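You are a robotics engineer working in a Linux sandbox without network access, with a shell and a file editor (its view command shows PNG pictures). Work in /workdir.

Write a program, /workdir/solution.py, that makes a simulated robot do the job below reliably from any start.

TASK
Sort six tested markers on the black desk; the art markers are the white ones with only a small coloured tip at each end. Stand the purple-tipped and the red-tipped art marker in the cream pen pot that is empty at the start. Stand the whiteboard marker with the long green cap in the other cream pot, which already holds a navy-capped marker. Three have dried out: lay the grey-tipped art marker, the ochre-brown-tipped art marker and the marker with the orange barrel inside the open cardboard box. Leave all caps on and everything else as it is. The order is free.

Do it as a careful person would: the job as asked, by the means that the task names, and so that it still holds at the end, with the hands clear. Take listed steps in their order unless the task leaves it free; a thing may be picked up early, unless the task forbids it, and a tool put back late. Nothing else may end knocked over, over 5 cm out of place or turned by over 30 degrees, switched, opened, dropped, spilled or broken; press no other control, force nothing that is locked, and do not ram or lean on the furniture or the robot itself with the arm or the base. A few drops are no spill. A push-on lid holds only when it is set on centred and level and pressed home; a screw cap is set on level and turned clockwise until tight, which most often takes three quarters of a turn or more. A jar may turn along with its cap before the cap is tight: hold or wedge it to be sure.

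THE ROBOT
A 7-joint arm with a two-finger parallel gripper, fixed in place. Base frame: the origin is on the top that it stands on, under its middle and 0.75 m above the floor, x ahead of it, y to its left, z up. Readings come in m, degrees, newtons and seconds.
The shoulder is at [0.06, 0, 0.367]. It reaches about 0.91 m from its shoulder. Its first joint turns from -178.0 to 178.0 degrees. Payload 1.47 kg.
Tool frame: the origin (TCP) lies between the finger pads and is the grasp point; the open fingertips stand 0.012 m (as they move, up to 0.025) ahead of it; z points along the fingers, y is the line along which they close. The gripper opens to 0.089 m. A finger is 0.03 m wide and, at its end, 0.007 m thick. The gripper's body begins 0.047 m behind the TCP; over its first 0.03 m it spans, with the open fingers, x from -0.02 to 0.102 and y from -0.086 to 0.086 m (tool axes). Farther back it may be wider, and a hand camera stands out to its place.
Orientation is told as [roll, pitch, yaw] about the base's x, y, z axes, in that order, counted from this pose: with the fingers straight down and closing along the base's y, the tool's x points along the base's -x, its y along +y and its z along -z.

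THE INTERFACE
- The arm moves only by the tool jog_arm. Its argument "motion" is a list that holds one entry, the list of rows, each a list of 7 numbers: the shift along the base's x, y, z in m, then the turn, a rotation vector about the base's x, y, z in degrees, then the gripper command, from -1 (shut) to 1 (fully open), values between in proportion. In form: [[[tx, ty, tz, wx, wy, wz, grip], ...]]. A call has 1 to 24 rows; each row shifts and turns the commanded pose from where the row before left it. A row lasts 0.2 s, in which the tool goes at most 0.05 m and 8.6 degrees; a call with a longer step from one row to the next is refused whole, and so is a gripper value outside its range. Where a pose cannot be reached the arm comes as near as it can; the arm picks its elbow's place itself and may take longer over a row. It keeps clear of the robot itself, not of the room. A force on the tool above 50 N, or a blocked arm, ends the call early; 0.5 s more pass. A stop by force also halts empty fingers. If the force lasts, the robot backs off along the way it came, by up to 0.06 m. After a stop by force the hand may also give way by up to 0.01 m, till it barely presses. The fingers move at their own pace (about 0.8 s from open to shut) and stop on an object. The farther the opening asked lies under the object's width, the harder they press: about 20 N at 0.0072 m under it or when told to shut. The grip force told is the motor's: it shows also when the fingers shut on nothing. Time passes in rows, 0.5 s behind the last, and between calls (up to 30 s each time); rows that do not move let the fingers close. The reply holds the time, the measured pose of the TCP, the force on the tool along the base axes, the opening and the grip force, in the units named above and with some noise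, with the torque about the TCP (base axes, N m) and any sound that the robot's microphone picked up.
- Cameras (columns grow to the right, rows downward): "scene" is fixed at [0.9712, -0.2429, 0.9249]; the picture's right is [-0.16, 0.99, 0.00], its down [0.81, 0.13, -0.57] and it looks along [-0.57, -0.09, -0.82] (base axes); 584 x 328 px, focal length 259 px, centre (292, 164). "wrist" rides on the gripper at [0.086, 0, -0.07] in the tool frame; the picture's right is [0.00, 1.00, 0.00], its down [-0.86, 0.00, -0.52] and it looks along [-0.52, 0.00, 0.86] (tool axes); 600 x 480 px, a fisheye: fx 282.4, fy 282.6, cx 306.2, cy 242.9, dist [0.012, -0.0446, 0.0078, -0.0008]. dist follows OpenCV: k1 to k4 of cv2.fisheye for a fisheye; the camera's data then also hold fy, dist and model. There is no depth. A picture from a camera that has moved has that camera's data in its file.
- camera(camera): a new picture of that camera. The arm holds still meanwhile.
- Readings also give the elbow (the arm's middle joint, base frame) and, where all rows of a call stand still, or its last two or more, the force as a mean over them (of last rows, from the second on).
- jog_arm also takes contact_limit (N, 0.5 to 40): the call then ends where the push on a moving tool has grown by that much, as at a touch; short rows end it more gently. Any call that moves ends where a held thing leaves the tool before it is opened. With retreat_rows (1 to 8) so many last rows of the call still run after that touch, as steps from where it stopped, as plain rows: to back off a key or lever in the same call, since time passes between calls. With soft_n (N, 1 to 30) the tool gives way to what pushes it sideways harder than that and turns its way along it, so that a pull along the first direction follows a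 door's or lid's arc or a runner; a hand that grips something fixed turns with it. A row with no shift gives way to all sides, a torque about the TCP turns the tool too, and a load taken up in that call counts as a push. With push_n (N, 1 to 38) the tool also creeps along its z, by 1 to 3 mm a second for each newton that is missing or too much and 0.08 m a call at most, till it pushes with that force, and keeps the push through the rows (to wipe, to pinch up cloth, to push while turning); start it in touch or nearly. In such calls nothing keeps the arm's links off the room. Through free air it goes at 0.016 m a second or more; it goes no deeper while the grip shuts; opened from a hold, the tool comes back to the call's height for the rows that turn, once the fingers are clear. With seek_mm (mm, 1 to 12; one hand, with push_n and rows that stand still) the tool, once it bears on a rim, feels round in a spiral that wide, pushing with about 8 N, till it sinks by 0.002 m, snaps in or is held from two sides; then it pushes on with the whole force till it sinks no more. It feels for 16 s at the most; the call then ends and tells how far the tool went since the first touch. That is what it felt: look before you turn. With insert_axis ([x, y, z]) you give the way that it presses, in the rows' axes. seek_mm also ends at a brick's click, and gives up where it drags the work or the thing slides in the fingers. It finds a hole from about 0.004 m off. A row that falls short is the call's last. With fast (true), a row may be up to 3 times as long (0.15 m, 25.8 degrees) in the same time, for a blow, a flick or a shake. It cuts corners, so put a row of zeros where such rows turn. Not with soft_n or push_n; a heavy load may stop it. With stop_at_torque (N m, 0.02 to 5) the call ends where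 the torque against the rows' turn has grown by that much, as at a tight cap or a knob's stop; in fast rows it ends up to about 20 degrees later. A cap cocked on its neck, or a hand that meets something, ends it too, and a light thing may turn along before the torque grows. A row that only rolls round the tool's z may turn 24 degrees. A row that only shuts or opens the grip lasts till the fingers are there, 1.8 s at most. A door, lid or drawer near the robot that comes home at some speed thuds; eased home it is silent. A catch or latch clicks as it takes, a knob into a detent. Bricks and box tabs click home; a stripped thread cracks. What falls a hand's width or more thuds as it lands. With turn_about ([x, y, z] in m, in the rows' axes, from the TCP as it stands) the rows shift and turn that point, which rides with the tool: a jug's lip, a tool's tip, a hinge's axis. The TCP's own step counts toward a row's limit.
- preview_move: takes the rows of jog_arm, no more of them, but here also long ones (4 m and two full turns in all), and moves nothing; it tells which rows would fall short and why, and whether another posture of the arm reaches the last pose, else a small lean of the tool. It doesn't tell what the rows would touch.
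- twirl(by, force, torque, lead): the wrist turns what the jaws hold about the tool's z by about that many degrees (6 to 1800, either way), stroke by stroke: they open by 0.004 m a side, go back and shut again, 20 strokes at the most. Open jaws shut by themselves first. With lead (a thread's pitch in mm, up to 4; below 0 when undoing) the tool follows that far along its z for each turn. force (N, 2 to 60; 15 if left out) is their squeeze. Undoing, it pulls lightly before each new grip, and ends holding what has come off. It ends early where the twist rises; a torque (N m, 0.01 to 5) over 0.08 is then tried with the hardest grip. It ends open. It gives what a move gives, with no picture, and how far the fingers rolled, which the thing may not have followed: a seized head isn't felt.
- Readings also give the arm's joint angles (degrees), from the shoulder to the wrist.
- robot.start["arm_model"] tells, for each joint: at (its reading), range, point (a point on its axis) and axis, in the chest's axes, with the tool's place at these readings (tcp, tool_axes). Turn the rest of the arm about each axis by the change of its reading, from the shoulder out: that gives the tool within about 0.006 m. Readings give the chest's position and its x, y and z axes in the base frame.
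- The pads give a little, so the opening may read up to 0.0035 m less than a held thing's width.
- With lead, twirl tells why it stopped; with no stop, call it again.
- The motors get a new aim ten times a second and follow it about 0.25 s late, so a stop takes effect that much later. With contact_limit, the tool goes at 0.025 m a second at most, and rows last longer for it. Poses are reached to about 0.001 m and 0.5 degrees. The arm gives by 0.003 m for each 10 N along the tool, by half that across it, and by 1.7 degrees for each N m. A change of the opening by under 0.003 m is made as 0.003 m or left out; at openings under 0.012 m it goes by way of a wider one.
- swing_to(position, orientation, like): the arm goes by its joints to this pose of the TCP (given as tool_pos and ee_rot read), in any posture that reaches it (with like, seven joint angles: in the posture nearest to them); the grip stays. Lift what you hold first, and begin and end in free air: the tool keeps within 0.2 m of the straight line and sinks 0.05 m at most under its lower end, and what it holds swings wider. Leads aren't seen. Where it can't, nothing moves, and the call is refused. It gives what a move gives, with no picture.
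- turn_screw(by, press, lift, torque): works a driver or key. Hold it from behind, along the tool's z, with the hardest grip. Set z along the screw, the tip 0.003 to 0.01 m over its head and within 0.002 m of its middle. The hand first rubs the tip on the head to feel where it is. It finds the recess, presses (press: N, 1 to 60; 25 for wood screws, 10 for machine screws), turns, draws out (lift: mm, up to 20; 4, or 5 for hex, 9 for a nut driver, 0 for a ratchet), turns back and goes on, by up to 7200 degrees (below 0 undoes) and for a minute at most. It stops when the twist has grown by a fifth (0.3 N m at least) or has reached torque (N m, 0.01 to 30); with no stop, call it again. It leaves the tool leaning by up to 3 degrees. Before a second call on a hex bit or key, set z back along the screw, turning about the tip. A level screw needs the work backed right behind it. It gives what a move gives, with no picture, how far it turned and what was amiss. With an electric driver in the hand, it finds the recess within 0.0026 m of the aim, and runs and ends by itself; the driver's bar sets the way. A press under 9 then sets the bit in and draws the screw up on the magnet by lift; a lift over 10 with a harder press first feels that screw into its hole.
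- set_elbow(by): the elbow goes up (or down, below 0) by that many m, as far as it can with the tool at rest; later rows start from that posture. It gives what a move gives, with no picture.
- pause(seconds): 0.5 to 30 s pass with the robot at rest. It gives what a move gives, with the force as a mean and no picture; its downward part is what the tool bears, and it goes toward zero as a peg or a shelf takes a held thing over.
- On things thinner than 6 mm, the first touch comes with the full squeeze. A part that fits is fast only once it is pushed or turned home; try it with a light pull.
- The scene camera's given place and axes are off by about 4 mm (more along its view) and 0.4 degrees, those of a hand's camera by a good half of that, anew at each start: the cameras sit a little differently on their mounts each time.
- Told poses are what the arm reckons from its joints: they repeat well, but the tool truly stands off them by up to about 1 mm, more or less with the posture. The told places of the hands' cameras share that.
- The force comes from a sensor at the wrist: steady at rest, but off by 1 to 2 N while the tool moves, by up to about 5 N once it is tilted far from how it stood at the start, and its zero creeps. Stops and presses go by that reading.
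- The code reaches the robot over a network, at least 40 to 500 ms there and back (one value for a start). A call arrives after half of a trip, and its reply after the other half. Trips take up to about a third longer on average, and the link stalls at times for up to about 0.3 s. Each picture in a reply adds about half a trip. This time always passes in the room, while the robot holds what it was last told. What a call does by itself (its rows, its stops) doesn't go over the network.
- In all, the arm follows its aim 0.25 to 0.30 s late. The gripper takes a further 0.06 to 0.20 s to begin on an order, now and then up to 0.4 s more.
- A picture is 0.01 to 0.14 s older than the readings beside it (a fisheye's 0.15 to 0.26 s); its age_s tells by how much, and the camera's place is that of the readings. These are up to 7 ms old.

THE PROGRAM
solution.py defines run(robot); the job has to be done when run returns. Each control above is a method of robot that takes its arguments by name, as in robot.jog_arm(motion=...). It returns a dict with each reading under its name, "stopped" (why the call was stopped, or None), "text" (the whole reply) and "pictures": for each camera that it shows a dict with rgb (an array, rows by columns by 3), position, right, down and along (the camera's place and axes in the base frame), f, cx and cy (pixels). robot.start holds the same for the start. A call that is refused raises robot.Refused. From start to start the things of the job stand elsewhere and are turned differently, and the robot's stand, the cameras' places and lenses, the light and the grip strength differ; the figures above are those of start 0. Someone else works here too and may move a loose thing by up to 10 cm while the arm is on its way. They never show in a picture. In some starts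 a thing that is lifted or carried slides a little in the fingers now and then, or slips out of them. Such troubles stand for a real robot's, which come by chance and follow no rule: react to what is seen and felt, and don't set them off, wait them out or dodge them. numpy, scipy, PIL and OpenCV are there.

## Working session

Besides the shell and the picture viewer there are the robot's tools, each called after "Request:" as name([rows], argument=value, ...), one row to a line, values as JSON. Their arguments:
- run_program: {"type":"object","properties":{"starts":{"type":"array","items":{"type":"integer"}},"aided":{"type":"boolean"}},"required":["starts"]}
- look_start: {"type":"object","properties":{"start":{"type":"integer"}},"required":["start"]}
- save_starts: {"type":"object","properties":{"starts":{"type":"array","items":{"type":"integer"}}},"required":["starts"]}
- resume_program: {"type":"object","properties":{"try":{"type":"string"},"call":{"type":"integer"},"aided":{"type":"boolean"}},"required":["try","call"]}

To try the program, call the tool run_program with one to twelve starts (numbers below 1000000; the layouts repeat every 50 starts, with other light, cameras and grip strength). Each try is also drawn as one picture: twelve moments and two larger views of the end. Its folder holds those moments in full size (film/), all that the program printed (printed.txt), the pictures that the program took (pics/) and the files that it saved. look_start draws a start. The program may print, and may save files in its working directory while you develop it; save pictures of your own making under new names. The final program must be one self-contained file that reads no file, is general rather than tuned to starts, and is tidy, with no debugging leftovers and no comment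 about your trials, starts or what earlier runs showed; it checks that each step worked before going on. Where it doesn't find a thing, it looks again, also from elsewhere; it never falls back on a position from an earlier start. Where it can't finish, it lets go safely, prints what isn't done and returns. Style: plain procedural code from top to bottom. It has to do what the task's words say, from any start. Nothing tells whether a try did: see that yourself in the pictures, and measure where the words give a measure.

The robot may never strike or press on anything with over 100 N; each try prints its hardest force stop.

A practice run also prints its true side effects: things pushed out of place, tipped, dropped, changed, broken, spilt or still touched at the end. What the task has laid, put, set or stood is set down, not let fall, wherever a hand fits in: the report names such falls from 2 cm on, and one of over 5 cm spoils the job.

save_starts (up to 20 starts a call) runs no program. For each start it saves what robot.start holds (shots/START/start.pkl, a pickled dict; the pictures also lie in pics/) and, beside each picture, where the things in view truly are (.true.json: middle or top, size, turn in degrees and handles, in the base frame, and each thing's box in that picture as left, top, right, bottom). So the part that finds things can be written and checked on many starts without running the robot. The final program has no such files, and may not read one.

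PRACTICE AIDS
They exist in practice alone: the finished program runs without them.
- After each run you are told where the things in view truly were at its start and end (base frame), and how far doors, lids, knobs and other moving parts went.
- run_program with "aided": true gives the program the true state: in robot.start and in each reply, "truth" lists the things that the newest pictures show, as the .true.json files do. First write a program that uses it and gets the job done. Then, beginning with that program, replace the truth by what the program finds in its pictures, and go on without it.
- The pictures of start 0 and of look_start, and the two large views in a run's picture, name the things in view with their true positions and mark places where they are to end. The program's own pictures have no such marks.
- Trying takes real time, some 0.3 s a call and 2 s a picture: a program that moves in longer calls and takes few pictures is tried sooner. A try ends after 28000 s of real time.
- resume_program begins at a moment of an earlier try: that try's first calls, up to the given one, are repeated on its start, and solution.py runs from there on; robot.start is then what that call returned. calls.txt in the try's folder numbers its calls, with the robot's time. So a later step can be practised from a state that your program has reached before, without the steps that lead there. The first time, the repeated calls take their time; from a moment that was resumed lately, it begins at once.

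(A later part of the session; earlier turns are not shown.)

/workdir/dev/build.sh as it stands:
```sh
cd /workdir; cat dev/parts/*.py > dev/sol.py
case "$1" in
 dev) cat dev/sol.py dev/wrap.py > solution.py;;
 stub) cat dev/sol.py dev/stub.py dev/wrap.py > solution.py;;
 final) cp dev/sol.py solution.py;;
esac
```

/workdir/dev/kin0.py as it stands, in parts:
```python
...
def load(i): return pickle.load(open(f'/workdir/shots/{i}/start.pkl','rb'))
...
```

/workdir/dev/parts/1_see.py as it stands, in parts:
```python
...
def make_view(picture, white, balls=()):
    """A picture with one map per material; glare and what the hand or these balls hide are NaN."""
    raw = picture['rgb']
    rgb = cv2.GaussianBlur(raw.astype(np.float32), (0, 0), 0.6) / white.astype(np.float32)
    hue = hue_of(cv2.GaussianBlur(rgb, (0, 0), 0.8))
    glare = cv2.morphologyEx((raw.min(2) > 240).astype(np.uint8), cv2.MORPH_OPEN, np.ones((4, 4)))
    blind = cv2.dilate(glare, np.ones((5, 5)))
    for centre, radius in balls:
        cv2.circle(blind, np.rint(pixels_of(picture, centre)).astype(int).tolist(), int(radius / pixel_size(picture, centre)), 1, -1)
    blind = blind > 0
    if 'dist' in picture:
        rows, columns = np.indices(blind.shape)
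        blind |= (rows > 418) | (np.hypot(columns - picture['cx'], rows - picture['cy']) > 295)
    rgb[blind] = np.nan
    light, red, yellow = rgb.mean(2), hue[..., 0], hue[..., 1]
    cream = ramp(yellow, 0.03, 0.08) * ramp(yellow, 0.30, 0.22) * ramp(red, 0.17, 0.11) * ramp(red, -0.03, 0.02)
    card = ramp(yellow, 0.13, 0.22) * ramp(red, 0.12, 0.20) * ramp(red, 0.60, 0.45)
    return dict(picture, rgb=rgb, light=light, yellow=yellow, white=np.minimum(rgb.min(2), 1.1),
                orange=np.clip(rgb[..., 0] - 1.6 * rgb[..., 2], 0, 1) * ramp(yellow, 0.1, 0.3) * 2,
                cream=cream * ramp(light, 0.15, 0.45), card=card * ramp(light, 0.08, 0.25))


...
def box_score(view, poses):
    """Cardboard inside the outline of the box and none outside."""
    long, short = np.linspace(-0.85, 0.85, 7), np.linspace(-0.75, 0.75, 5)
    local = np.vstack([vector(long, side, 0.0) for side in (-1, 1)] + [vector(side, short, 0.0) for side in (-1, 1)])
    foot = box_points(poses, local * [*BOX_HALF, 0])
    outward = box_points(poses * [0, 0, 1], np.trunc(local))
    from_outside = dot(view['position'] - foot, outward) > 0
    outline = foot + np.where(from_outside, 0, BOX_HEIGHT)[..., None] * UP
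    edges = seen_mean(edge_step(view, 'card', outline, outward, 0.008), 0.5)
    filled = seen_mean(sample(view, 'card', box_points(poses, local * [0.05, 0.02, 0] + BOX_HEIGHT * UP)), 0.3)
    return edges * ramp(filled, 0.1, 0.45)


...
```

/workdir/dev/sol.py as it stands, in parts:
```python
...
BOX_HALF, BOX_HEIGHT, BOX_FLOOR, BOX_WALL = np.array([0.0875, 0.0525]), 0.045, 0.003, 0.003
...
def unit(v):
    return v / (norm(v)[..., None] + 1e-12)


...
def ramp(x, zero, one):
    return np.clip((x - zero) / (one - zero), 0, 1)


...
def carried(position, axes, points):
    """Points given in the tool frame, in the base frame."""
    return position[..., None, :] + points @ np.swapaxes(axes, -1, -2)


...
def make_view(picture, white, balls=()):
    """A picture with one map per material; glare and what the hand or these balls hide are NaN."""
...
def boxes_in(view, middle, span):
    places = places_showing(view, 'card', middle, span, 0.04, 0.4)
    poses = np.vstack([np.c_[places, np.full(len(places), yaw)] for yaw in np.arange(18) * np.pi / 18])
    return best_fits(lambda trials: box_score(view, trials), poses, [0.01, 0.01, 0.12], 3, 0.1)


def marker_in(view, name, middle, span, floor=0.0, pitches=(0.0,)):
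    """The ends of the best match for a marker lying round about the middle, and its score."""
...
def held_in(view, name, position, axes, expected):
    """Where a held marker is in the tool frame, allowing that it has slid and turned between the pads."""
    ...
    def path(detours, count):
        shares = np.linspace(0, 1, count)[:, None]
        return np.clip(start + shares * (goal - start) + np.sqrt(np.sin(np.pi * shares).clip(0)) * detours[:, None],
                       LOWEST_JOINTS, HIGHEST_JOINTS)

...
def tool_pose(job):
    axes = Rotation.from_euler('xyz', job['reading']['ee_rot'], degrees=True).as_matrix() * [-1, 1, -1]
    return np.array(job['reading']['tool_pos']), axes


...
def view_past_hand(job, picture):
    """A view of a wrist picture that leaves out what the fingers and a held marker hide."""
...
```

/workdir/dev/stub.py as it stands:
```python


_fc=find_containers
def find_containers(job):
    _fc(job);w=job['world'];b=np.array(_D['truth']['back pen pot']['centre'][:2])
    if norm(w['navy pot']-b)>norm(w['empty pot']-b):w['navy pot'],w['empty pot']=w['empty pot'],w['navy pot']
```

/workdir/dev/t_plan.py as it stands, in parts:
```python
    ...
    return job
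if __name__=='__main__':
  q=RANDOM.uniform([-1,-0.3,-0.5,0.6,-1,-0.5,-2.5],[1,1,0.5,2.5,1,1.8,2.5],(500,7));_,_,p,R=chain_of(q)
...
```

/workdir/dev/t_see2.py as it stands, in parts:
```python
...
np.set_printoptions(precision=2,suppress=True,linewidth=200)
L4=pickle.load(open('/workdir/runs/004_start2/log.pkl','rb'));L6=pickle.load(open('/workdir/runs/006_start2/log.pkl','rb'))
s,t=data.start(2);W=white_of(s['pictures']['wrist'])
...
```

View /workdir/runs/008_start2/film.png

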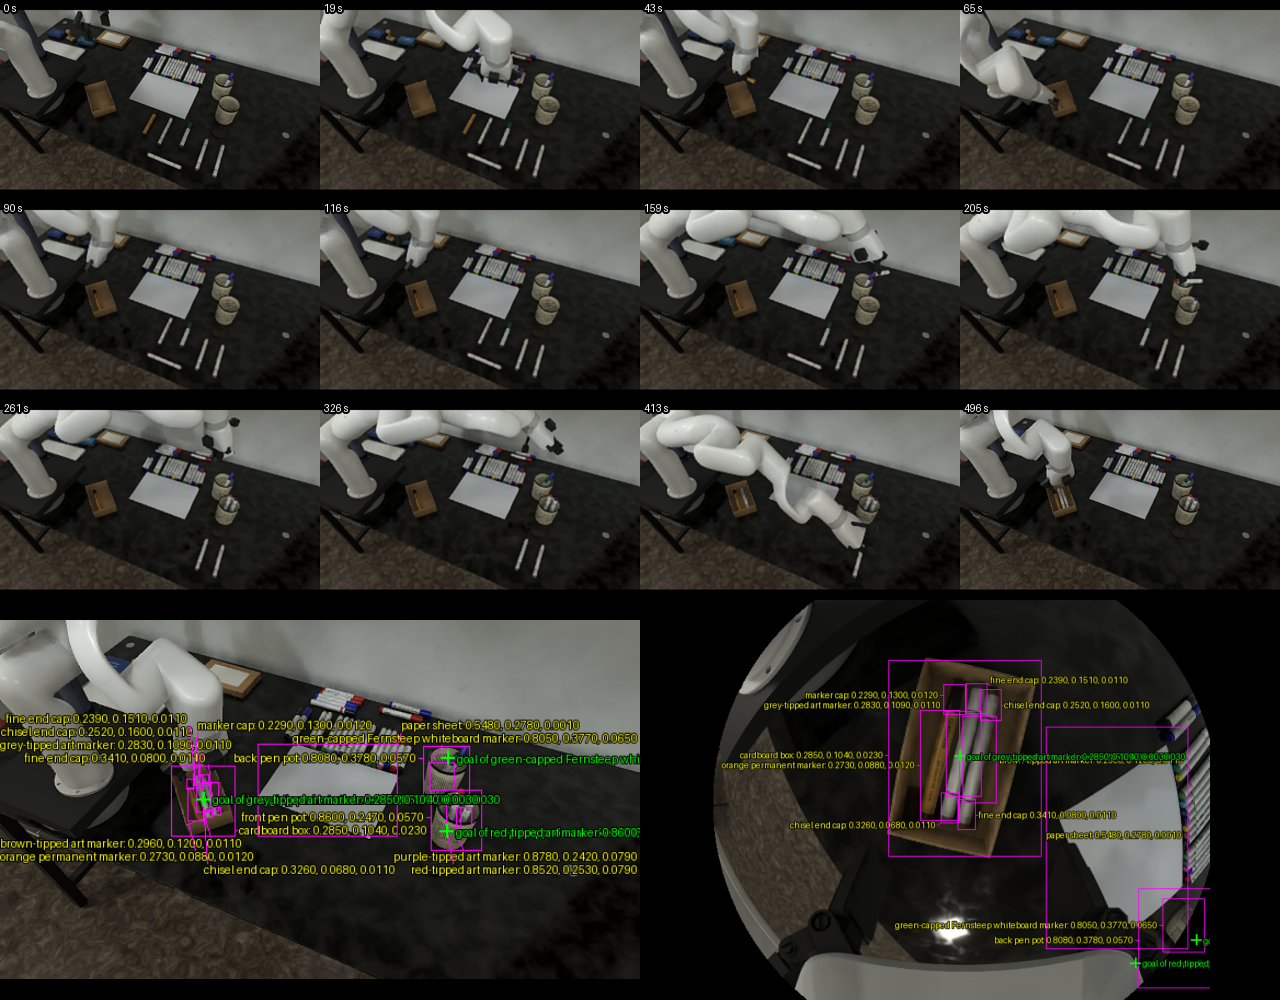

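```bash
cd /workdir; cat > dev/show.py <<'EOF'
import sys,pickle,glob,cv2,numpy as np
def folder(run):
    r,_,s=str(run).partition('.')
    return sorted(glob.glob(f'/workdir/runs/{int(r):03d}_start{s or "*"}'))[0]
def log(run): return pickle.load(open(folder(run)+'/log.pkl','rb'))
def sheet(ims,out='/workdir/view/a.png',cols=4,scale=0.8):
    ims=[cv2.resize(cv2.copyMakeBorder(i,0,max(0,480-i.shape[0]),0,max(0,600-i.shape[1]),0),None,fx=scale,fy=scale,interpolation=cv2.INTER_AREA) for i in ims]
    while len(ims)%cols: ims.append(np.zeros_like(ims[0]))
    cv2.imwrite(out,np.vstack([np.hstack(ims[k:k+cols]) for k in range(0,len(ims),cols)])[:,:,::-1])
def label(im,t):
    im=im.copy();cv2.putText(im,t,(5,20),0,0.6,(255,255,0),2);return im
if __name__=='__main__':
    ims=[];C={}
    for a in sys.argv[1:]:
        if ':' in a: r,a=a.split(':');L=C.setdefault(r,None) or log(r);C[r]=L
        e=L[int(a)];ims.append(label(e['picture']['rgb'],r+':'+a+' '+' '.join(e['stack'][-1])))
    sheet(ims,cols=3 if len(ims)<=6 else 4,scale=1 if len(ims)<=6 else 0.8)
EOF
python dev/show.py 8.2:8 9 10 11 38 40 45 46 54 58 62 63; grep -v -E ' jog |> look_at|False 0.00' runs/008_start13/printed.txt | cut -c1-150 | grep -v -E '> (hover|pick|lower|put_|check)|< (hover|pick|lower|put_|check|sort).*(True|None)' ; ls -la --time-style=full-iso runs/008_start2/log.pkl runs/008_start13/log.pkl
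```

```text
  0   0.0  > find_containers
  2   1.1   picture 0 scene
  4   2.2   picture 1 wrist
  8   9.1    picture 2 wrist
  8   9.1   < note_container box True 0.65 ERR mm [-1.7 -1.5] yaw -1.7 
 12  14.7    picture 3 wrist
 12  14.7   < note_container empty pot True 0.69 0.03 ERR mm [-1.5 -4.4] 
 12  14.7   < standing_in navy ([[0.289, 0.126, 0.006], [0.253, 0.141, 0.142]], -0.000)   
 16  18.6    picture 4 wrist
 16  18.6   < note_container navy pot True 0.57 ERR mm [-2.2 -2.4] 
 16  18.6   < standing_in navy ([[0.332, -0.007, 0.006], [0.315, -0.062, 0.136]], 0.949)   
 16  18.6  < find_containers True   
 16  18.6  > find_markers
 20  23.2    picture 5 wrist
 20  23.2   < note_marker purple True 0.87 ERR mm [-1.6 -4.4  0.3] yaw -0.4 tilt 90/90 
 20  23.2   < note_marker red True 0.91 ERR mm [-1.4 -4.6  0.3] yaw -0.6 tilt 90/90 
 20  23.2   < note_marker green True 0.87 ERR mm [-2.4 -4.2  0. ] yaw -0.5 tilt 90/90 
 20  23.2   < note_marker grey False 0.55  
 20  23.2   < note_marker brown True 0.86 ERR mm [-1.3 -3.7  0.3] yaw -0.4 tilt 90/90 
 20  23.2   < note_marker orange True 0.85 ERR mm [-1.5 11.3  0. ] yaw -1.5 tilt 90/90 
 24  26.5    picture 6 wrist
 24  26.5   < note_marker purple True 0.86 ERR mm [-1.2 -4.8  0.3] yaw -0.1 tilt 90/90 
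 24  26.5   < note_marker red True 0.90 ERR mm [-0.7 -4.3  0.3] yaw -0.1 tilt 90/90 
 24  26.5   < note_marker green True 0.88 ERR mm [-1.7 -4.1  0. ] yaw -0.3 tilt 90/90 
 24  26.5   < note_marker grey True 0.68 ERR mm [-1.9 -2.1  0.3] yaw -0.1 tilt 90/90 
 24  26.5   < note_marker brown True 0.87 ERR mm [-1.2 -3.8  0.3] yaw -0.3 tilt 90/90 
 24  26.5   < note_marker orange False 0.60 ERR mm [-1.5 11.3  0. ] yaw -1.5 tilt 90/90 
 24  26.5  < find_markers True   
 24  26.5  > sort_marker grey
 24  26.5   < plan_grip grey box (-1, [0.236, 0.059, 0.008], 4.075)   
 29  39.5     swing [0.258 0.332 0.14 ] [ 63.  12.  -1. 135.  -9.  45. 160.] w 0.0324  
 31  42.7     picture 7 wrist
 31  42.7     < note_marker grey True 0.79 ERR mm [ 4.2 -1.1  0.3] yaw 0.0 tilt 90/90 
 35  49.4    < plan_rest grey box ([0.001, -0.014, 3.16, 0.011, -0.431], 3.431)   
 39  55.4     picture 8 wrist
 39  55.4    < note_held 0.003 0.92 ERR mm [ 0.6 -0.7  0.9] yaw 0.2 tilt 93/91 [[-64.824, 0.0, 4.592], [80.801, 0.0, 44.511]]
 39  55.4    < note_container box True 0.68 ERR mm [2.8 1.1] yaw -2.0 
 39  55.4    < plan_rest grey box ([0.001, 0.011, 3.182, 0.014, -0.31], 4.107)   
 43  59.4     picture 9 wrist
 43  59.4     < note_held 0.006 0.92 ERR mm [ 3.8 -3.6  0.7] yaw 1.0 tilt 92/88 [[-59.767, 0.0, 2.203], [83.914, 0.0, 48.639]]
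 43  59.4     < note_container box True 0.64 ERR mm [ 3.9 -1.7] yaw 0.5 
 47  65.3     picture 10 wrist
 54  72.2     picture 11 wrist
 54  72.2    < note_container box True 0.61 0.08 ERR mm [2.4 1.2] yaw -2.1 
 54  72.2    < note_inside grey box True 0.74 ERR mm [ 1.5  2.7 -0.7] yaw -0.7 tilt 90/90 
 54  72.2  > sort_marker brown
 54  72.2   < plan_grip brown box (1, [0.128, 0.073, 0.007], 5.881)   
 59  80.6     picture 12 wrist
 59  80.6     < note_marker brown True 0.85 ERR mm [ 3.6 -1.2  0.3] yaw -0.4 tilt 90/90 
 63  87.5    < plan_rest brown box ([0.002, 0.012, 0.011, 0.02, -0.371], 5.807)   
 67  93.8     picture 13 wrist
 67  93.8    < note_held 0.006 0.92 ERR mm [ 3.7 -1.2  0.9] yaw 0.9 tilt 93/83 [[73.786, 0.0, 33.935], [-74.697, 0.0, 6.484]]
 67  93.8    < note_container box True 0.70 ERR mm [0.6 3.9] yaw -0.9 
 67  93.8    < plan_rest brown box ([-0.001, -0.016, -0.018, 0.019, -0.517], 5.618)   
 71  98.3     picture 14 wrist
 71  98.3     < note_held 0.004 0.98 ERR mm [ 0.5 -1.2 -0.5] yaw -0.4 tilt 91/87 [[71.129, 0.0, 32.0], [-77.934, 0.0, 7.896]]
 71  98.3     < note_container box True 0.67 ERR mm [ 2.3 -1.6] yaw -0.8 
 75 104.8     picture 15 wrist
 82 112.5     picture 16 wrist
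 82 112.5    < note_container box True 0.65 0.09 ERR mm [0.5 4.3] yaw -0.8 
 82 112.5    < note_inside brown box True 0.78 ERR mm [ 1.9  1.9 -0.7] yaw -0.3 tilt 90/90 
 82 112.5  > sort_marker green
 82 112.5   < plan_grip green navy pot (1, [0.708, 0.018, 0.013], 1.187)   
 86 120.8     swing [0.419 0.206 0.14 ] [ -26.   15.   43.  144.   67.   31. -135.] w 0.0316  
 88 124.1     picture 17 wrist
 88 124.1     < note_marker green True 0.87 ERR mm [-4.1 -2.   0. ] yaw 0.0 tilt 90/90 
 92 131.0    < plan_rest green navy pot ([0.021, -0.001, -1.33, 0.003, 0.002, -0.0], 0.359)   
 96 136.1     picture 18 wrist
 96 136.1    < note_held 0.001 1.02 ERR mm [-0.  -1.1  0.2] yaw 1.3 tilt 63/63 [[76.69, 0.0, 95.004], [-22.452, 0.0, 7.857]]
 96 136.1    < note_container navy pot True 0.56 ERR mm [-3.2 -2.1] 
 96 136.1    < plan_rest green navy pot ([0.02, 0.001, 4.527, 0.002, 0.002, 0.0], 0.301)   
100 143.4     picture 19 wrist
100 143.4     < note_held 0.001 0.89 ERR mm [0.3 0.9 0.1] yaw 15.6 tilt 8/9 [[76.594, 0.0, 95.373], [-21.569, 0.0, 7.126]]
100 143.4     < note_container navy pot True 0.54 ERR mm [0.1 2.6] 
104 152.3     picture 20 wrist
111 162.8     picture 21 wrist
111 162.8    < note_container navy pot True 0.57 ERR mm [ 4.2 -4.3] 
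111 162.8     < standing_in green ([[0.376, -0.027, 0.006], [0.316, -0.01, 0.123]], 0.851)   
111 162.8    < note_inside green navy pot True  ERR mm [ 5.2 -4.1 -1.1] yaw -22.5 tilt 28/29 
111 162.8  > sort_marker purple
111 162.8   < plan_grip purple empty pot (1, [0.727, 0.023, 0.0], 0.082)   
116 171.4     picture 22 wrist
116 171.4     < note_marker purple True 0.83 ERR mm [ 3.7 -0.9  0.3] yaw -0.0 tilt 90/90 
120 178.6    < plan_rest purple empty pot ([-0.002, -0.005, -1.082, 0.0, -0.001, -0.004], 0.037)   
124 188.2     swing [0.361 0.105 0.315] [  74.  -34.  -50.  137.  -19.   76. -113.] w 0.0148  
126 191.7     picture 23 wrist
126 191.7    < note_held 0.003 0.93 ERR mm [ 0.3 -1.9  2.3] yaw 9.0 tilt 59/122 [[84.004, 0.0, 101.896], [-30.671, 0.0, 3.663]]
126 191.7    < note_container empty pot True 0.66 ERR mm [-2.7 -3.6] 
126 191.7    < plan_rest purple empty pot ([-0.002, 0.003, -1.054, 0.0, -0.001, 0.004], 0.034)   
130 198.6     picture 24 wrist
130 198.6     < note_held 0.002 0.64 ERR mm [0.4 1.7 1.2] yaw 1.5 tilt 2/178 [[82.719, 0.0, 103.08], [-30.667, 0.0, 3.361]]
130 198.6     < note_container empty pot True 0.57 ERR mm [-1.6  1.4] 
134 208.2     picture 25 wrist
141 219.3     picture 26 wrist
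141 219.3    < note_container empty pot True 0.64 ERR mm [-2.7 -3. ] 
141 219.3     < standing_in purple ([[0.29, 0.132, 0.006], [0.287, 0.131, 0.157]], 0.952)   
141 219.3    < note_inside purple empty pot True  ERR mm [ 0.7 -1.4  1.5] yaw 7.1 tilt 1/180 
141 219.3  > sort_marker red
141 219.3   < plan_grip red empty pot (-1, [0.494, 0.017, -0.003], 0.571)   
146 227.7     picture 27 wrist
146 227.7     < note_marker red True 0.81 ERR mm [ 0.3 -5.5  0.3] yaw -0.3 tilt 90/90 
150 234.3    < plan_rest red empty pot ([0.011, -0.017, 4.293, 0.003, 0.015, -0.014], 0.295)   
154 245.7     REFUSED swing_to it found no way there; nothing moved
156 246.8     picture 28 wrist
156 246.8    < note_held 0.003 0.87 ERR mm [ 2.6 -1.4  1.7] yaw 1.1 tilt 99/80 [[-26.478, 0.0, 13.148], [108.131, 0.0, 81.569]]
156 246.8    < note_container empty pot True 0.68 ERR mm [ 4.5 -4. ] 
156 246.8    < plan_rest red empty pot ([0.004, -0.019, 4.28, 0.004, 0.008, -0.019], 0.321)   
159 253.4     swing [0.332 0.097 0.319] [-24.  15.  25. 115.  21. 111.  26.] w 0.0148  
161 256.9     picture 29 wrist
161 256.9     < note_held 0.003 0.58 ERR mm [1.8 1.4 0.9] yaw 14.3 tilt 177/4 [[-26.182, 0.0, 11.677], [106.445, 0.0, 83.863]]
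161 256.9     < note_container empty pot False 0.43 ERR mm [ 4.5 -4. ] 
161 256.9    < lower_onto empty pot False   
165 261.8     picture 30 wrist
165 261.8    < note_held 0.002 0.90 ERR mm [ 2.3 -1.8  1. ] yaw -9.0 tilt 115/65 [[-24.888, 0.0, 12.27], [108.237, 0.0, 83.534]]
165 261.8    < note_container empty pot True 0.72 ERR mm [ 3.4 -2.8] 
165 261.8    < plan_rest red empty pot ([0.01, -0.017, 4.279, 0.002, 0.013, -0.015], 0.246)   
169 267.8     picture 31 wrist
169 267.8     < note_held 0.003 0.60 ERR mm [2.4 0.4 0.2] yaw 34.4 tilt 177/4 [[-25.129, 0.0, 10.85], [105.984, 0.0, 85.751]]
169 267.8     < note_container empty pot True 0.50 ERR mm [1.8 0.9] 
173 276.6     picture 32 wrist
180 286.7     picture 33 wrist
180 286.7    < note_container empty pot True 0.64 ERR mm [ 4.3 -2. ] 
180 286.7     < standing_in red ([[0.307, 0.115, 0.006], [0.306, 0.115, 0.157]], 0.971)   
180 286.7    < note_inside red empty pot True  ERR mm [3.4 1.  2.5] yaw 77.5 tilt 0/0 
180 286.7  > sort_marker orange
180 286.7   < plan_grip orange box (-1, [0.24, 0.065, -0.012], 3.623)   
186 298.8     picture 34 wrist
186 298.8     < note_marker orange True 0.85 ERR mm [-4.2 15.3  0. ] yaw -0.1 tilt 90/90 
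190 305.3    < plan_rest orange box ([-0.001, -0.018, 3.18, 0.017, -0.5], 3.357)   
194 312.1     picture 35 wrist
194 312.1    < note_held 0.008 0.91 ERR mm [18.5 -3.7 -0.5] yaw -0.1 tilt 96/89 [[-66.536, 0.0, -1.058], [72.267, 0.0, 47.344]]
194 312.1    < note_container box True 0.68 0.12 ERR mm [2.7 0.3] yaw -2.0 
194 312.1    < note_cap False  ERR mm [18.5 -3.7 -0.5] yaw -0.1 tilt 96/89 
198 314.9     picture 36 wrist
198 314.9    < note_held 0.001 0.80 ERR mm [18.3 -0.8 -2.8] yaw 4.6 tilt 105/81 [[-65.993, 0.0, -1.625], [72.116, 0.0, 48.722]]
198 314.9    < note_container box True 0.66 0.15 ERR mm [-1.3  4.6] yaw -2.4 
198 314.9    < note_cap True  ERR mm [ 2.4 -1.2  1.4] yaw 4.6 tilt 75/81 
198 314.9    < plan_rest orange box ([-0.001, 0.013, 0.04, 0.02, -0.326], 3.753)   
202 319.4     picture 37 wrist
202 319.4     < note_held 0.006 0.90 ERR mm [ 1.2 -1.5  0.8] yaw -0.9 tilt 93/96 [[51.0, 0.0, 38.359], [-89.83, 0.0, -3.783]]
202 319.4     < note_container box False 0.38 ERR mm [-1.3  4.6] yaw -2.4 
202 319.4    < lower_onto box False   
206 323.8     picture 38 wrist
206 323.8    < note_held 0.001 1.11 ERR mm [ 0.2 -0.   0.6] yaw -1.0 tilt 87/90 [[50.443, 0.0, 37.767], [-90.61, 0.0, -3.622]]
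206 323.8    < note_container box True 0.60 0.10 ERR mm [-0.8  3.1] yaw -0.9 
206 323.8    < note_cap True  ERR mm [15.9  4.8 -0.2] yaw -1.0 tilt 93/90 
206 323.8    < plan_rest orange box ([0.002, -0.019, 3.161, 0.016, -0.476], 2.999)   
210 329.2     picture 39 wrist
210 329.2     < note_held 0.004 0.99 ERR mm [ 13.1 -12.   -0.8] yaw 1.1 tilt 92/92 [[-68.094, 0.0, 0.276], [70.889, 0.0, 48.159]]
210 329.2     < note_container box True 0.77 ERR mm [ 1.9 -1.8] yaw -0.6 
214 334.3     picture 40 wrist
215 335.8    < lower_onto box False   
219 338.6     picture 41 wrist
219 338.6    < note_held 0.007 0.72 ERR mm [  7.  -11.2  -5.3] yaw 6.4 tilt 109/77 [[-70.637, 0.0, -3.26], [65.386, 0.0, 52.478]]
219 338.6    < note_container box True 0.48 0.12 ERR mm [ 1.4 -3.8] yaw -6.7 
219 338.6    < note_cap True  ERR mm [-1.5  1.7  0. ] yaw 6.4 tilt 71/77 
219 338.6    < plan_rest orange box ([-0.001, 0.011, 0.027, 0.02, -0.341], 3.847)   
223 342.7     picture 42 wrist
223 342.7     < note_held 0.005 0.86 ERR mm [ 1.  -1.1 -1.4] yaw 0.5 tilt 92/96 [[48.724, 0.0, 43.94], [-89.032, 0.0, -7.365]]
223 342.7     < note_container box False 0.42 ERR mm [ 1.4 -3.8] yaw -6.7 
223 342.7    < lower_onto box False   
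223 342.7   < put_down box False   
223 342.7    < plan_rest orange desk ([0.0, -0.0, 4.839, 0.0, -0.148], 0.004)   
228 353.7     picture 43 wrist
228 353.7     < note_held 0.005 0.95 ERR mm [ 0.  -0.6 -2.5] yaw -0.3 tilt 93/96 [[49.188, 0.0, 41.687], [-90.843, 0.0, -3.036]]
232 361.5     picture 44 wrist
234 364.2   > find_markers
239 368.9     picture 45 wrist
239 368.9    < note_marker orange True 0.84 ERR mm [-3.5 -3.8  0. ] yaw 0.3 tilt 90/90 
239 368.9   < find_markers True   
239 368.9  > sort_marker orange
239 368.9   < plan_grip orange box (1, [0.238, 0.061, 0.014], 3.582)   
244 376.1     picture 46 wrist
244 376.1     < note_marker orange True 0.85 ERR mm [-1.5 -4.8  0. ] yaw -0.0 tilt 90/90 
248 382.6    < plan_rest orange box ([0.002, -0.018, 0.04, 0.017, -0.488], 3.302)   
253 392.1     picture 47 wrist
253 392.1    < note_held 0.002 1.00 ERR mm [-0.1 -0.6  1.2] yaw -0.5 tilt 89/89 [[73.461, 0.0, 37.975], [-69.459, 0.0, 3.583]]
253 392.1    < note_container box True 0.69 0.12 ERR mm [0.4 3.3] yaw -1.8 
253 392.1    < note_cap False  ERR mm [-0.1 -0.6  1.2] yaw -0.5 tilt 89/89 
257 395.0     picture 48 wrist
257 395.0    < note_held 0.004 0.88 ERR mm [ 1.5 -2.2  3.7] yaw 1.2 tilt 83/82 [[75.254, 0.0, 34.447], [-68.27, 0.0, 2.672]]
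257 395.0    < note_container box True 0.69 ERR mm [2.7 2.4] yaw -0.8 
257 395.0    < note_cap False  ERR mm [ 1.5 -2.2  3.7] yaw 1.2 tilt 83/82 
261 398.4     picture 49 wrist
261 398.4    < note_held 0.001 1.09 ERR mm [0.5 0.5 3.2] yaw -0.2 tilt 90/88 [[75.161, 0.0, 33.6], [-68.763, 0.0, 3.69]]
261 398.4    < note_container box True 0.64 0.11 ERR mm [-1.1  2.4] yaw -0.7 
261 398.4    < note_cap False  ERR mm [0.5 0.5 3.2] yaw -0.2 tilt 90/88 
261 398.4    < plan_rest orange box ([0.001, 0.012, 0.012, 0.02, -0.329], 3.774)   
265 403.9     picture 50 wrist
265 403.9     < note_held 0.001 1.01 ERR mm [ 0.2 -2.7  3.8] yaw -0.2 tilt 90/88 [[76.032, 0.0, 32.918], [-67.97, 0.0, 3.385]]
265 403.9     < note_container box True 0.51 ERR mm [6.8 4.1] yaw -1.1 
269 410.1     picture 51 wrist
276 417.8     picture 52 wrist
276 417.8    < note_container box True 0.65 0.06 ERR mm [0.6 4.2] yaw -0.7 
276 417.8    < note_inside orange box False 0.37 ERR mm [-0.7  1.1 21.5] yaw -2.0 tilt 107/90 
280 421.5     picture 53 wrist
280 421.5    < note_container box True 0.61 ERR mm [-0.6  5.2] yaw -0.6 
280 421.5    < note_inside orange box True 0.55 ERR mm [ 2.3  2.  -1. ] yaw -0.6 tilt 90/90 
cpu 47 real 468
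-rw-r--r-- 1 agent agent 46796916 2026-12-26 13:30:59.689690638 +0000 runs/008_start13/log.pkl
-rw-r--r-- 1 agent agent 56388936 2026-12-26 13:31:56.313693345 +0000 runs/008_start2/log.pkl
```

View /workdir/view/a.png

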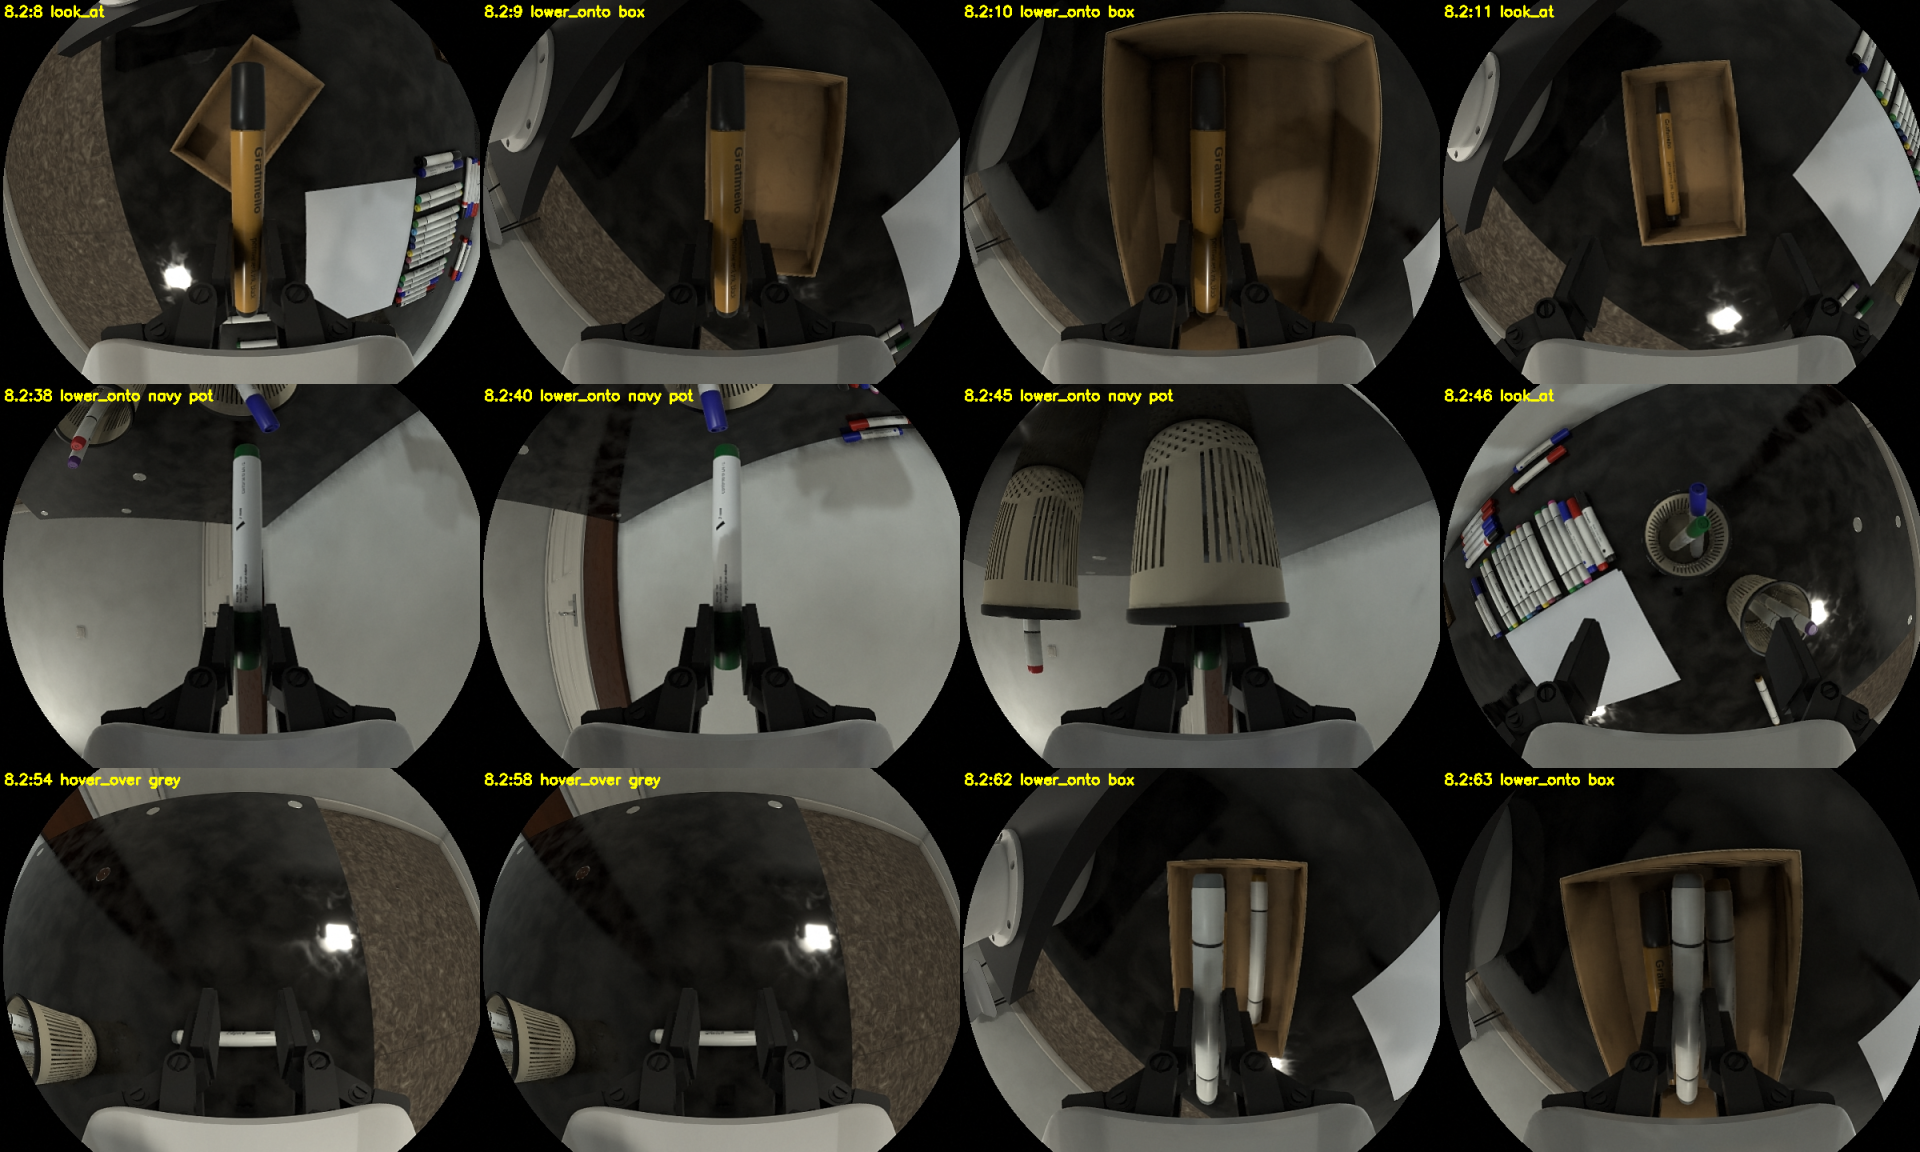

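```bash
cd /workdir; cat > dev/t_orange.py <<'EOF'
import sys;sys.path.insert(0,'dev')
from sol import *
import show
ims=[]
for run,ks in (('8.2',[8,11,12,64]),('8.13',[35,36,38,41,47,48,49,52])):
    L=show.log(run)
    for k in ks:
        e=L[k];v=make_view(e['picture'],e['job']['white'])
        rgb=np.nan_to_num(v['rgb'])
        sat=1-rgb[...,2]/(rgb[...,0]+0.02)
        im=cv2.applyColorMap((np.clip((sat-0.3)/0.6,0,1)*255).astype(np.uint8),cv2.COLORMAP_JET)[:,:,::-1]
        ims.append(show.label(np.hstack([e['picture']['rgb'][:400,150:450],im[:400,150:450]]),f'{run}:{k}'))
show.sheet(ims,cols=4,scale=0.8)
EOF
python dev/t_orange.py
```

```text
(no output)
```

View /workdir/view/a.png

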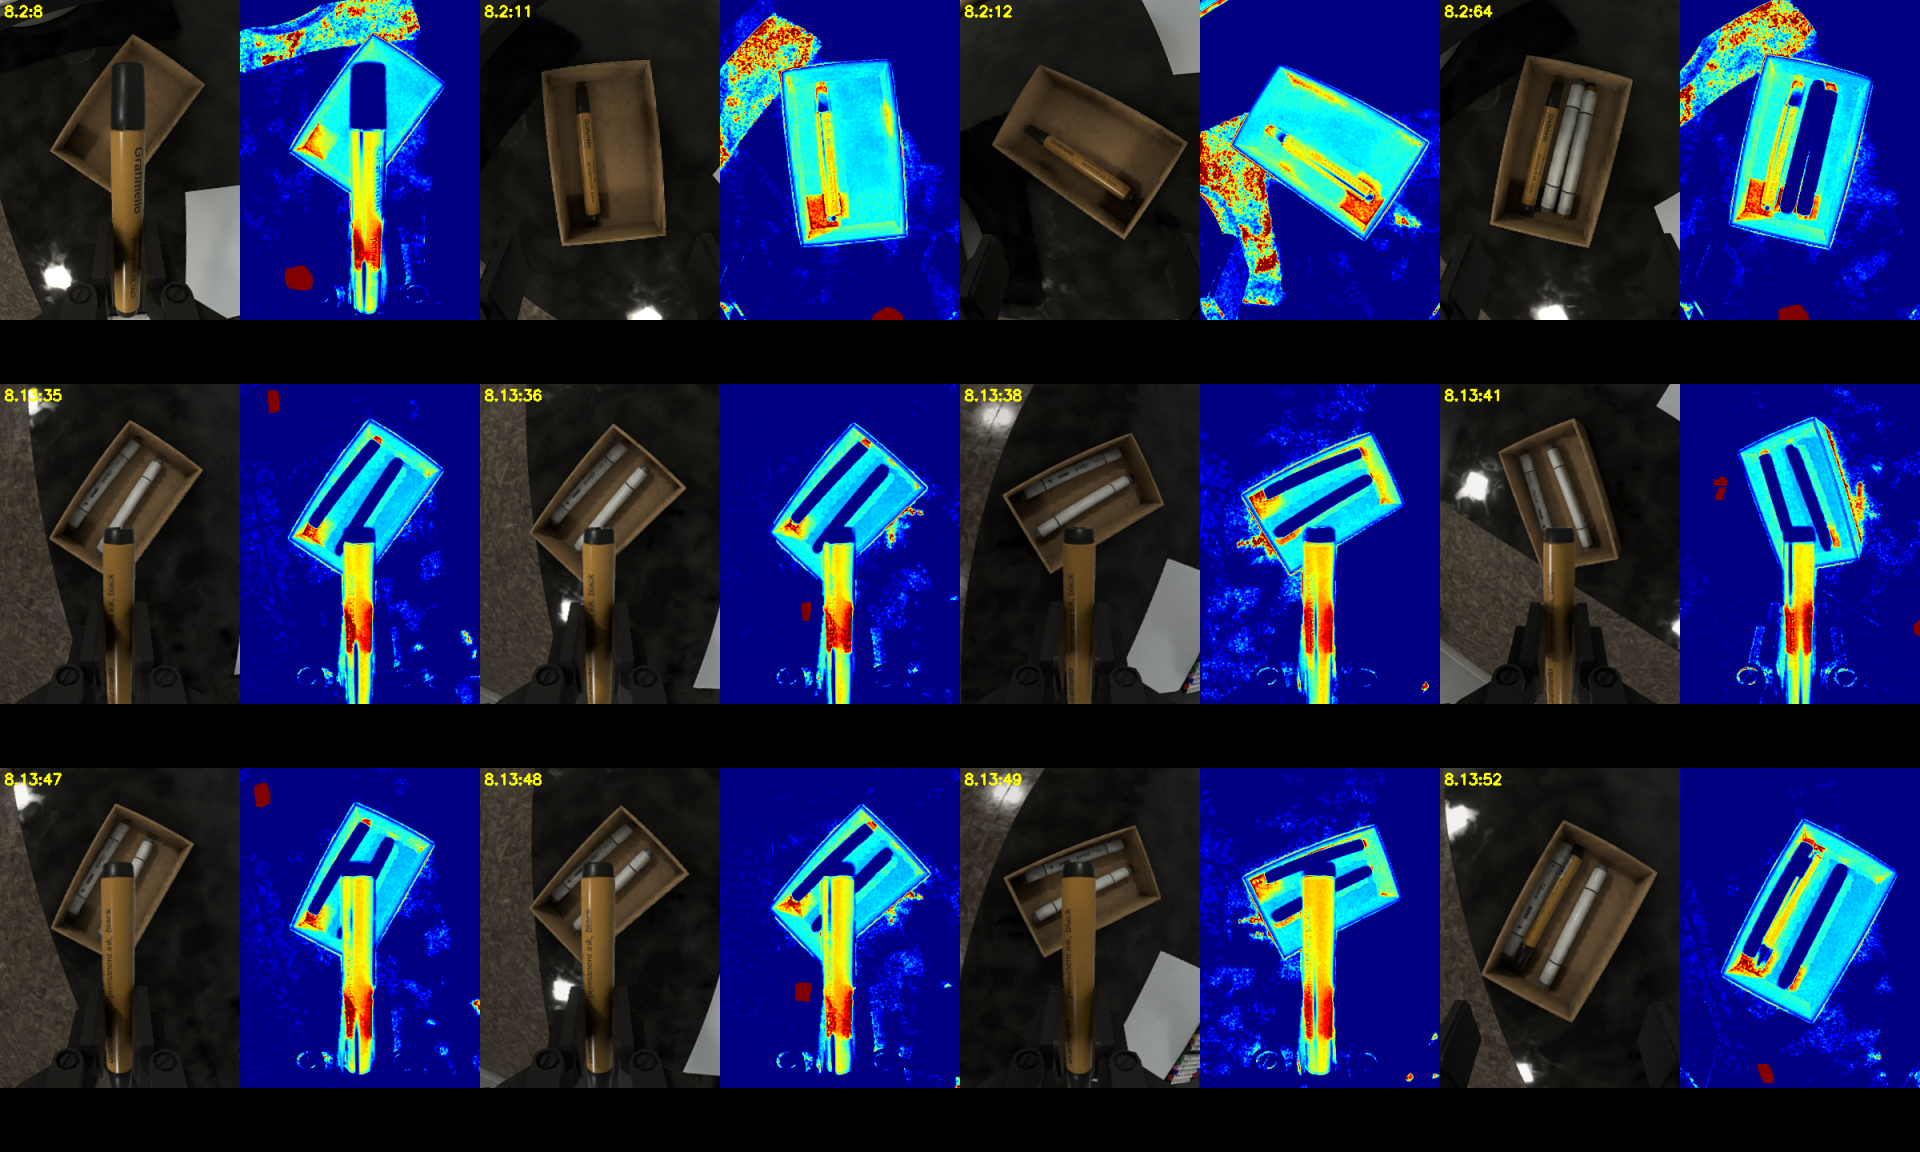

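```bash
cd /workdir; cat > dev/t_replay.py <<'EOF'
"""Replay detectors on logged pictures: python dev/t_replay.py what run run ..."""
import sys;sys.path.insert(0,'dev')
from sol import *
import show,copy
np.set_printoptions(precision=1,suppress=True,linewidth=200)
KEY={'purple':'purple-tipped art marker','red':'red-tipped art marker','brown':'brown-tipped art marker','grey':'grey-tipped art marker','green':'green-capped Fernsteep whiteboard marker','orange':'orange permanent marker','empty pot':'front pen pot','navy pot':'back pen pot','box':'cardboard box'}
def truth(e,n):
    for t in e['truth'] or []:
        if t['name']==KEY[n] and 'centre' in t:return t
def merr(e,n,w):
    t=truth(e,n)
    if t is None or w is None:return None
    a=unit(w[1]-w[0]);m=w.mean(0)-a*{'green':0.005,'orange':0.0028}.get(n,0)
    return 1e3*(m-t['centre'])
def entries(runs):
    for run in runs:
        for k,e in enumerate(show.log(run)):
            if 'dist' in e['picture']: yield f'{run}:{k}',e,e['job'],[s[0] for s in e['stack']]
if __name__=='__main__':
  what=sys.argv[1]
  for tag,e,job,st in entries(sys.argv[2:]):
    if what=='orange':
        t=truth(e,'orange')
        if t is None:continue
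        if job['held']=='orange':
            w,s=held_in(make_view(e['picture'],job['white']),'orange',*tool_pose(job),job['in hand']);print(tag,'held %.2f'%s,merr(e,'orange',carried(*tool_pose(job),w)))
        elif ('check_inside',) [0] in st and e['stack'][-2][-1]=='box':
            w,s=marker_in(view_past_hand(job,e['picture']),'orange',job['world']['box'],0.1,BOX_FLOOR,(0,-0.3,0.3));print(tag,'box %.2f'%s,merr(e,'orange',w))
        elif 'find_markers' in st and t['centre'][2]<0.01 or e['stack'][-1]==('hover_over','orange') and t['centre'][2]<0.01:
            w,s=marker_in(view_past_hand(job,e['picture']),'orange',np.array(t['centre']),0.2);print(tag,'desk %.2f'%s,merr(e,'orange',w))
    if what=='box':
        t=truth(e,'box')
        if t is None or 'box' not in job['world'] or not (any(s[-1]=='box' for s in e['stack'][-2:])):continue
        if job['reading']['tool_pos'][2]<0.07:continue
        f=boxes_in(view_past_hand(job,e['picture']),job['world']['box'],0.14)
        if f:print(tag,st[-1],job['held'],'%.2f'%f[0][1],1e3*(f[0][0][:2]-t['centre'][:2]),'%.1f'%((np.degrees(f[0][0][2])-t['yaw']+90)%180-90))
EOF
python - <<'EOF'
import re
p='/workdir/dev/parts/1_see.py';s=open(p).read()
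s=s.replace("orange=np.clip(rgb[..., 0] - 1.6 * rgb[..., 2], 0, 1) * ramp(yellow, 0.1, 0.3) * 2,","orange=ramp(0.47 * rgb[..., 0] - rgb[..., 2], 0.02, 0.12) * ramp(yellow, 0.1, 0.3),")
s=s.replace("return edges * ramp(filled, 0.1, 0.45)","return edges * ramp(filled, 0.02, 0.15)")
open(p,'w').write(s)
EOF
sh dev/build.sh; python dev/t_replay.py orange 8.2 8.13 | paste - - ; python dev/t_replay.py box 8.2 8.13 | paste - -
```

```text
8.2:5 desk 0.13 [  5.6 -19.1   0. ]	8.2:6 desk 0.41 [ 3.1 -2.3  0. ]
8.2:7 desk 0.74 [-1.  -3.7  0. ]	8.2:8 held 0.93 [17.8 -3.4 -0.7]
8.2:9 held 0.86 [-0.2 -0.6 -1. ]	8.2:10 held 0.73 [ 1.3 -2.6 -2.1]
8.2:11 box 0.29 [ 12.1 -13.7  -1. ]	8.2:12 box 0.24 [ 22.4 -21.7  21.5]
8.2:15 box 0.35 [ 0.3 -3.3 -1. ]	8.2:16 box 0.37 [ 1. -4. -1.]
8.2:20 box 0.29 [ 10.6 -14.3  -1. ]	8.2:21 box 0.27 [ 22.3 -21.7  21.5]
8.2:25 box 0.40 [ 0.3 -2.4 -1. ]	8.2:53 box 0.22 [ 10.2 -11.8  19.9]
8.2:64 box 0.31 [  9.9 -14.   -1. ]	8.13:5 desk 0.49 [-3.8 10.5  0. ]
8.13:6 desk 0.02 [ 13.8 107.5   0. ]	8.13:11 box 0.00 None
8.13:16 box 0.00 None	8.13:34 desk 0.87 [-3.9 -1.   0. ]
8.13:35 held 0.80 [18.9 -3.8 -0.2]	8.13:36 held 0.67 [18.2 -0.7 -3. ]
8.13:37 held 0.87 [ 1.2 -1.3  0.3]	8.13:38 held 1.08 [1.6 0.3 0.3]
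8.13:39 held 0.93 [ 14.1 -13.5  -0. ]	8.13:40 held 0.82 [ 12.3 -11.4  -1.6]
8.13:41 held 0.66 [  6.9 -11.7  -4.2]	8.13:42 held 0.78 [ 0.4  0.1 -2.2]
8.13:43 held 0.71 [-2.4 -0.9 -2.1]	8.13:44 held 0.72 [-1.8 -1.4 -1.9]
8.13:45 desk 0.83 [-3.5 -3.5  0. ]	8.13:46 desk 0.82 [-1.7 -3.5  0. ]
8.13:47 held 0.93 [ 1.9 -1.2  0.7]	8.13:48 held 0.81 [ 4.2 -1.7  1.9]
8.13:49 held 1.10 [ 0.8 -0.1  1. ]	8.13:50 held 1.00 [-1.3 -1.4  3.9]
8.13:51 held 1.02 [ 0.6 -2.4  4.6]	8.13:52 box 0.28 [-1.3  1.4 21.5]
8.13:53 box 0.60 [ 1.7  2.1 -1. ]	
8.2:8 look_at orange 0.74 [-0.1 -3.1] 0.0	8.2:9 lower_onto orange 0.52 [5.9 0.9] 3.0
8.2:11 look_at None 0.67 [ 0.5 -2.7] 0.0	8.2:12 look_at None 0.56 [-2.2 -3.1] -2.4
8.2:15 look_at None 0.65 [-0.2  0.7] 0.7	8.2:16 look_at None 0.67 [ 0.3 -2.5] -0.0
8.2:20 look_at None 0.70 [-1.6 -0.5] -0.2	8.2:21 look_at None 0.62 [-2.1 -1.1] -0.1
8.2:25 look_at None 0.60 [-0.7 -2.8] 1.1	8.2:50 look_at brown 0.64 [ 0.4 -1.2] 1.7
8.2:51 lower_onto brown 0.58 [-2.2 -2.3] 1.1	8.2:53 look_at None 0.70 [ 0.9 -2.8] -0.2
8.2:61 look_at grey 0.69 [ 0.9 -2.4] 0.5	8.2:62 lower_onto grey 0.55 [ 26.2 -23. ] -0.0
8.2:64 look_at None 0.68 [ 1.8 -1.7] 0.9	8.13:8 look_at grey 0.68 [2.8 1.1] -2.0
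8.13:9 lower_onto grey 0.67 [-2.   3.1] -0.6	8.13:11 look_at None 0.61 [2.4 1.2] -2.1
8.13:13 look_at brown 0.70 [0.6 3.9] -0.9	8.13:14 lower_onto brown 0.71 [ 1.6 -1.1] -1.0
8.13:16 look_at None 0.65 [0.5 4.3] -0.8	8.13:35 look_at orange 0.69 [3.2 1.8] -0.9
8.13:36 look_at orange 0.66 [-1.3  4.6] -2.4	8.13:37 lower_onto orange 0.69 [ 2.4 -1.1] -0.9
8.13:38 look_at orange 0.60 [-0.8  3.1] -0.9	8.13:39 lower_onto orange 0.77 [ 2.  -1.8] -0.7
8.13:40 lower_onto orange 0.52 [ 2.4 -4.3] 3.2	8.13:41 look_at orange 0.78 [ 5.4 -1.2] -0.8
8.13:42 lower_onto orange 0.29 [ 53.8 -46.6] -5.6	8.13:47 look_at orange 0.69 [0.4 3.3] -1.8
8.13:48 look_at orange 0.69 [2.7 2.4] -0.8	8.13:49 look_at orange 0.43 [-9.6 -9.2] 12.1
8.13:50 lower_onto orange 0.41 [-13.1  22.4] -3.0	8.13:52 look_at None 0.65 [0.6 4.2] -0.7
8.13:53 look_at None 0.61 [-0.6  5.2] -0.6	
```

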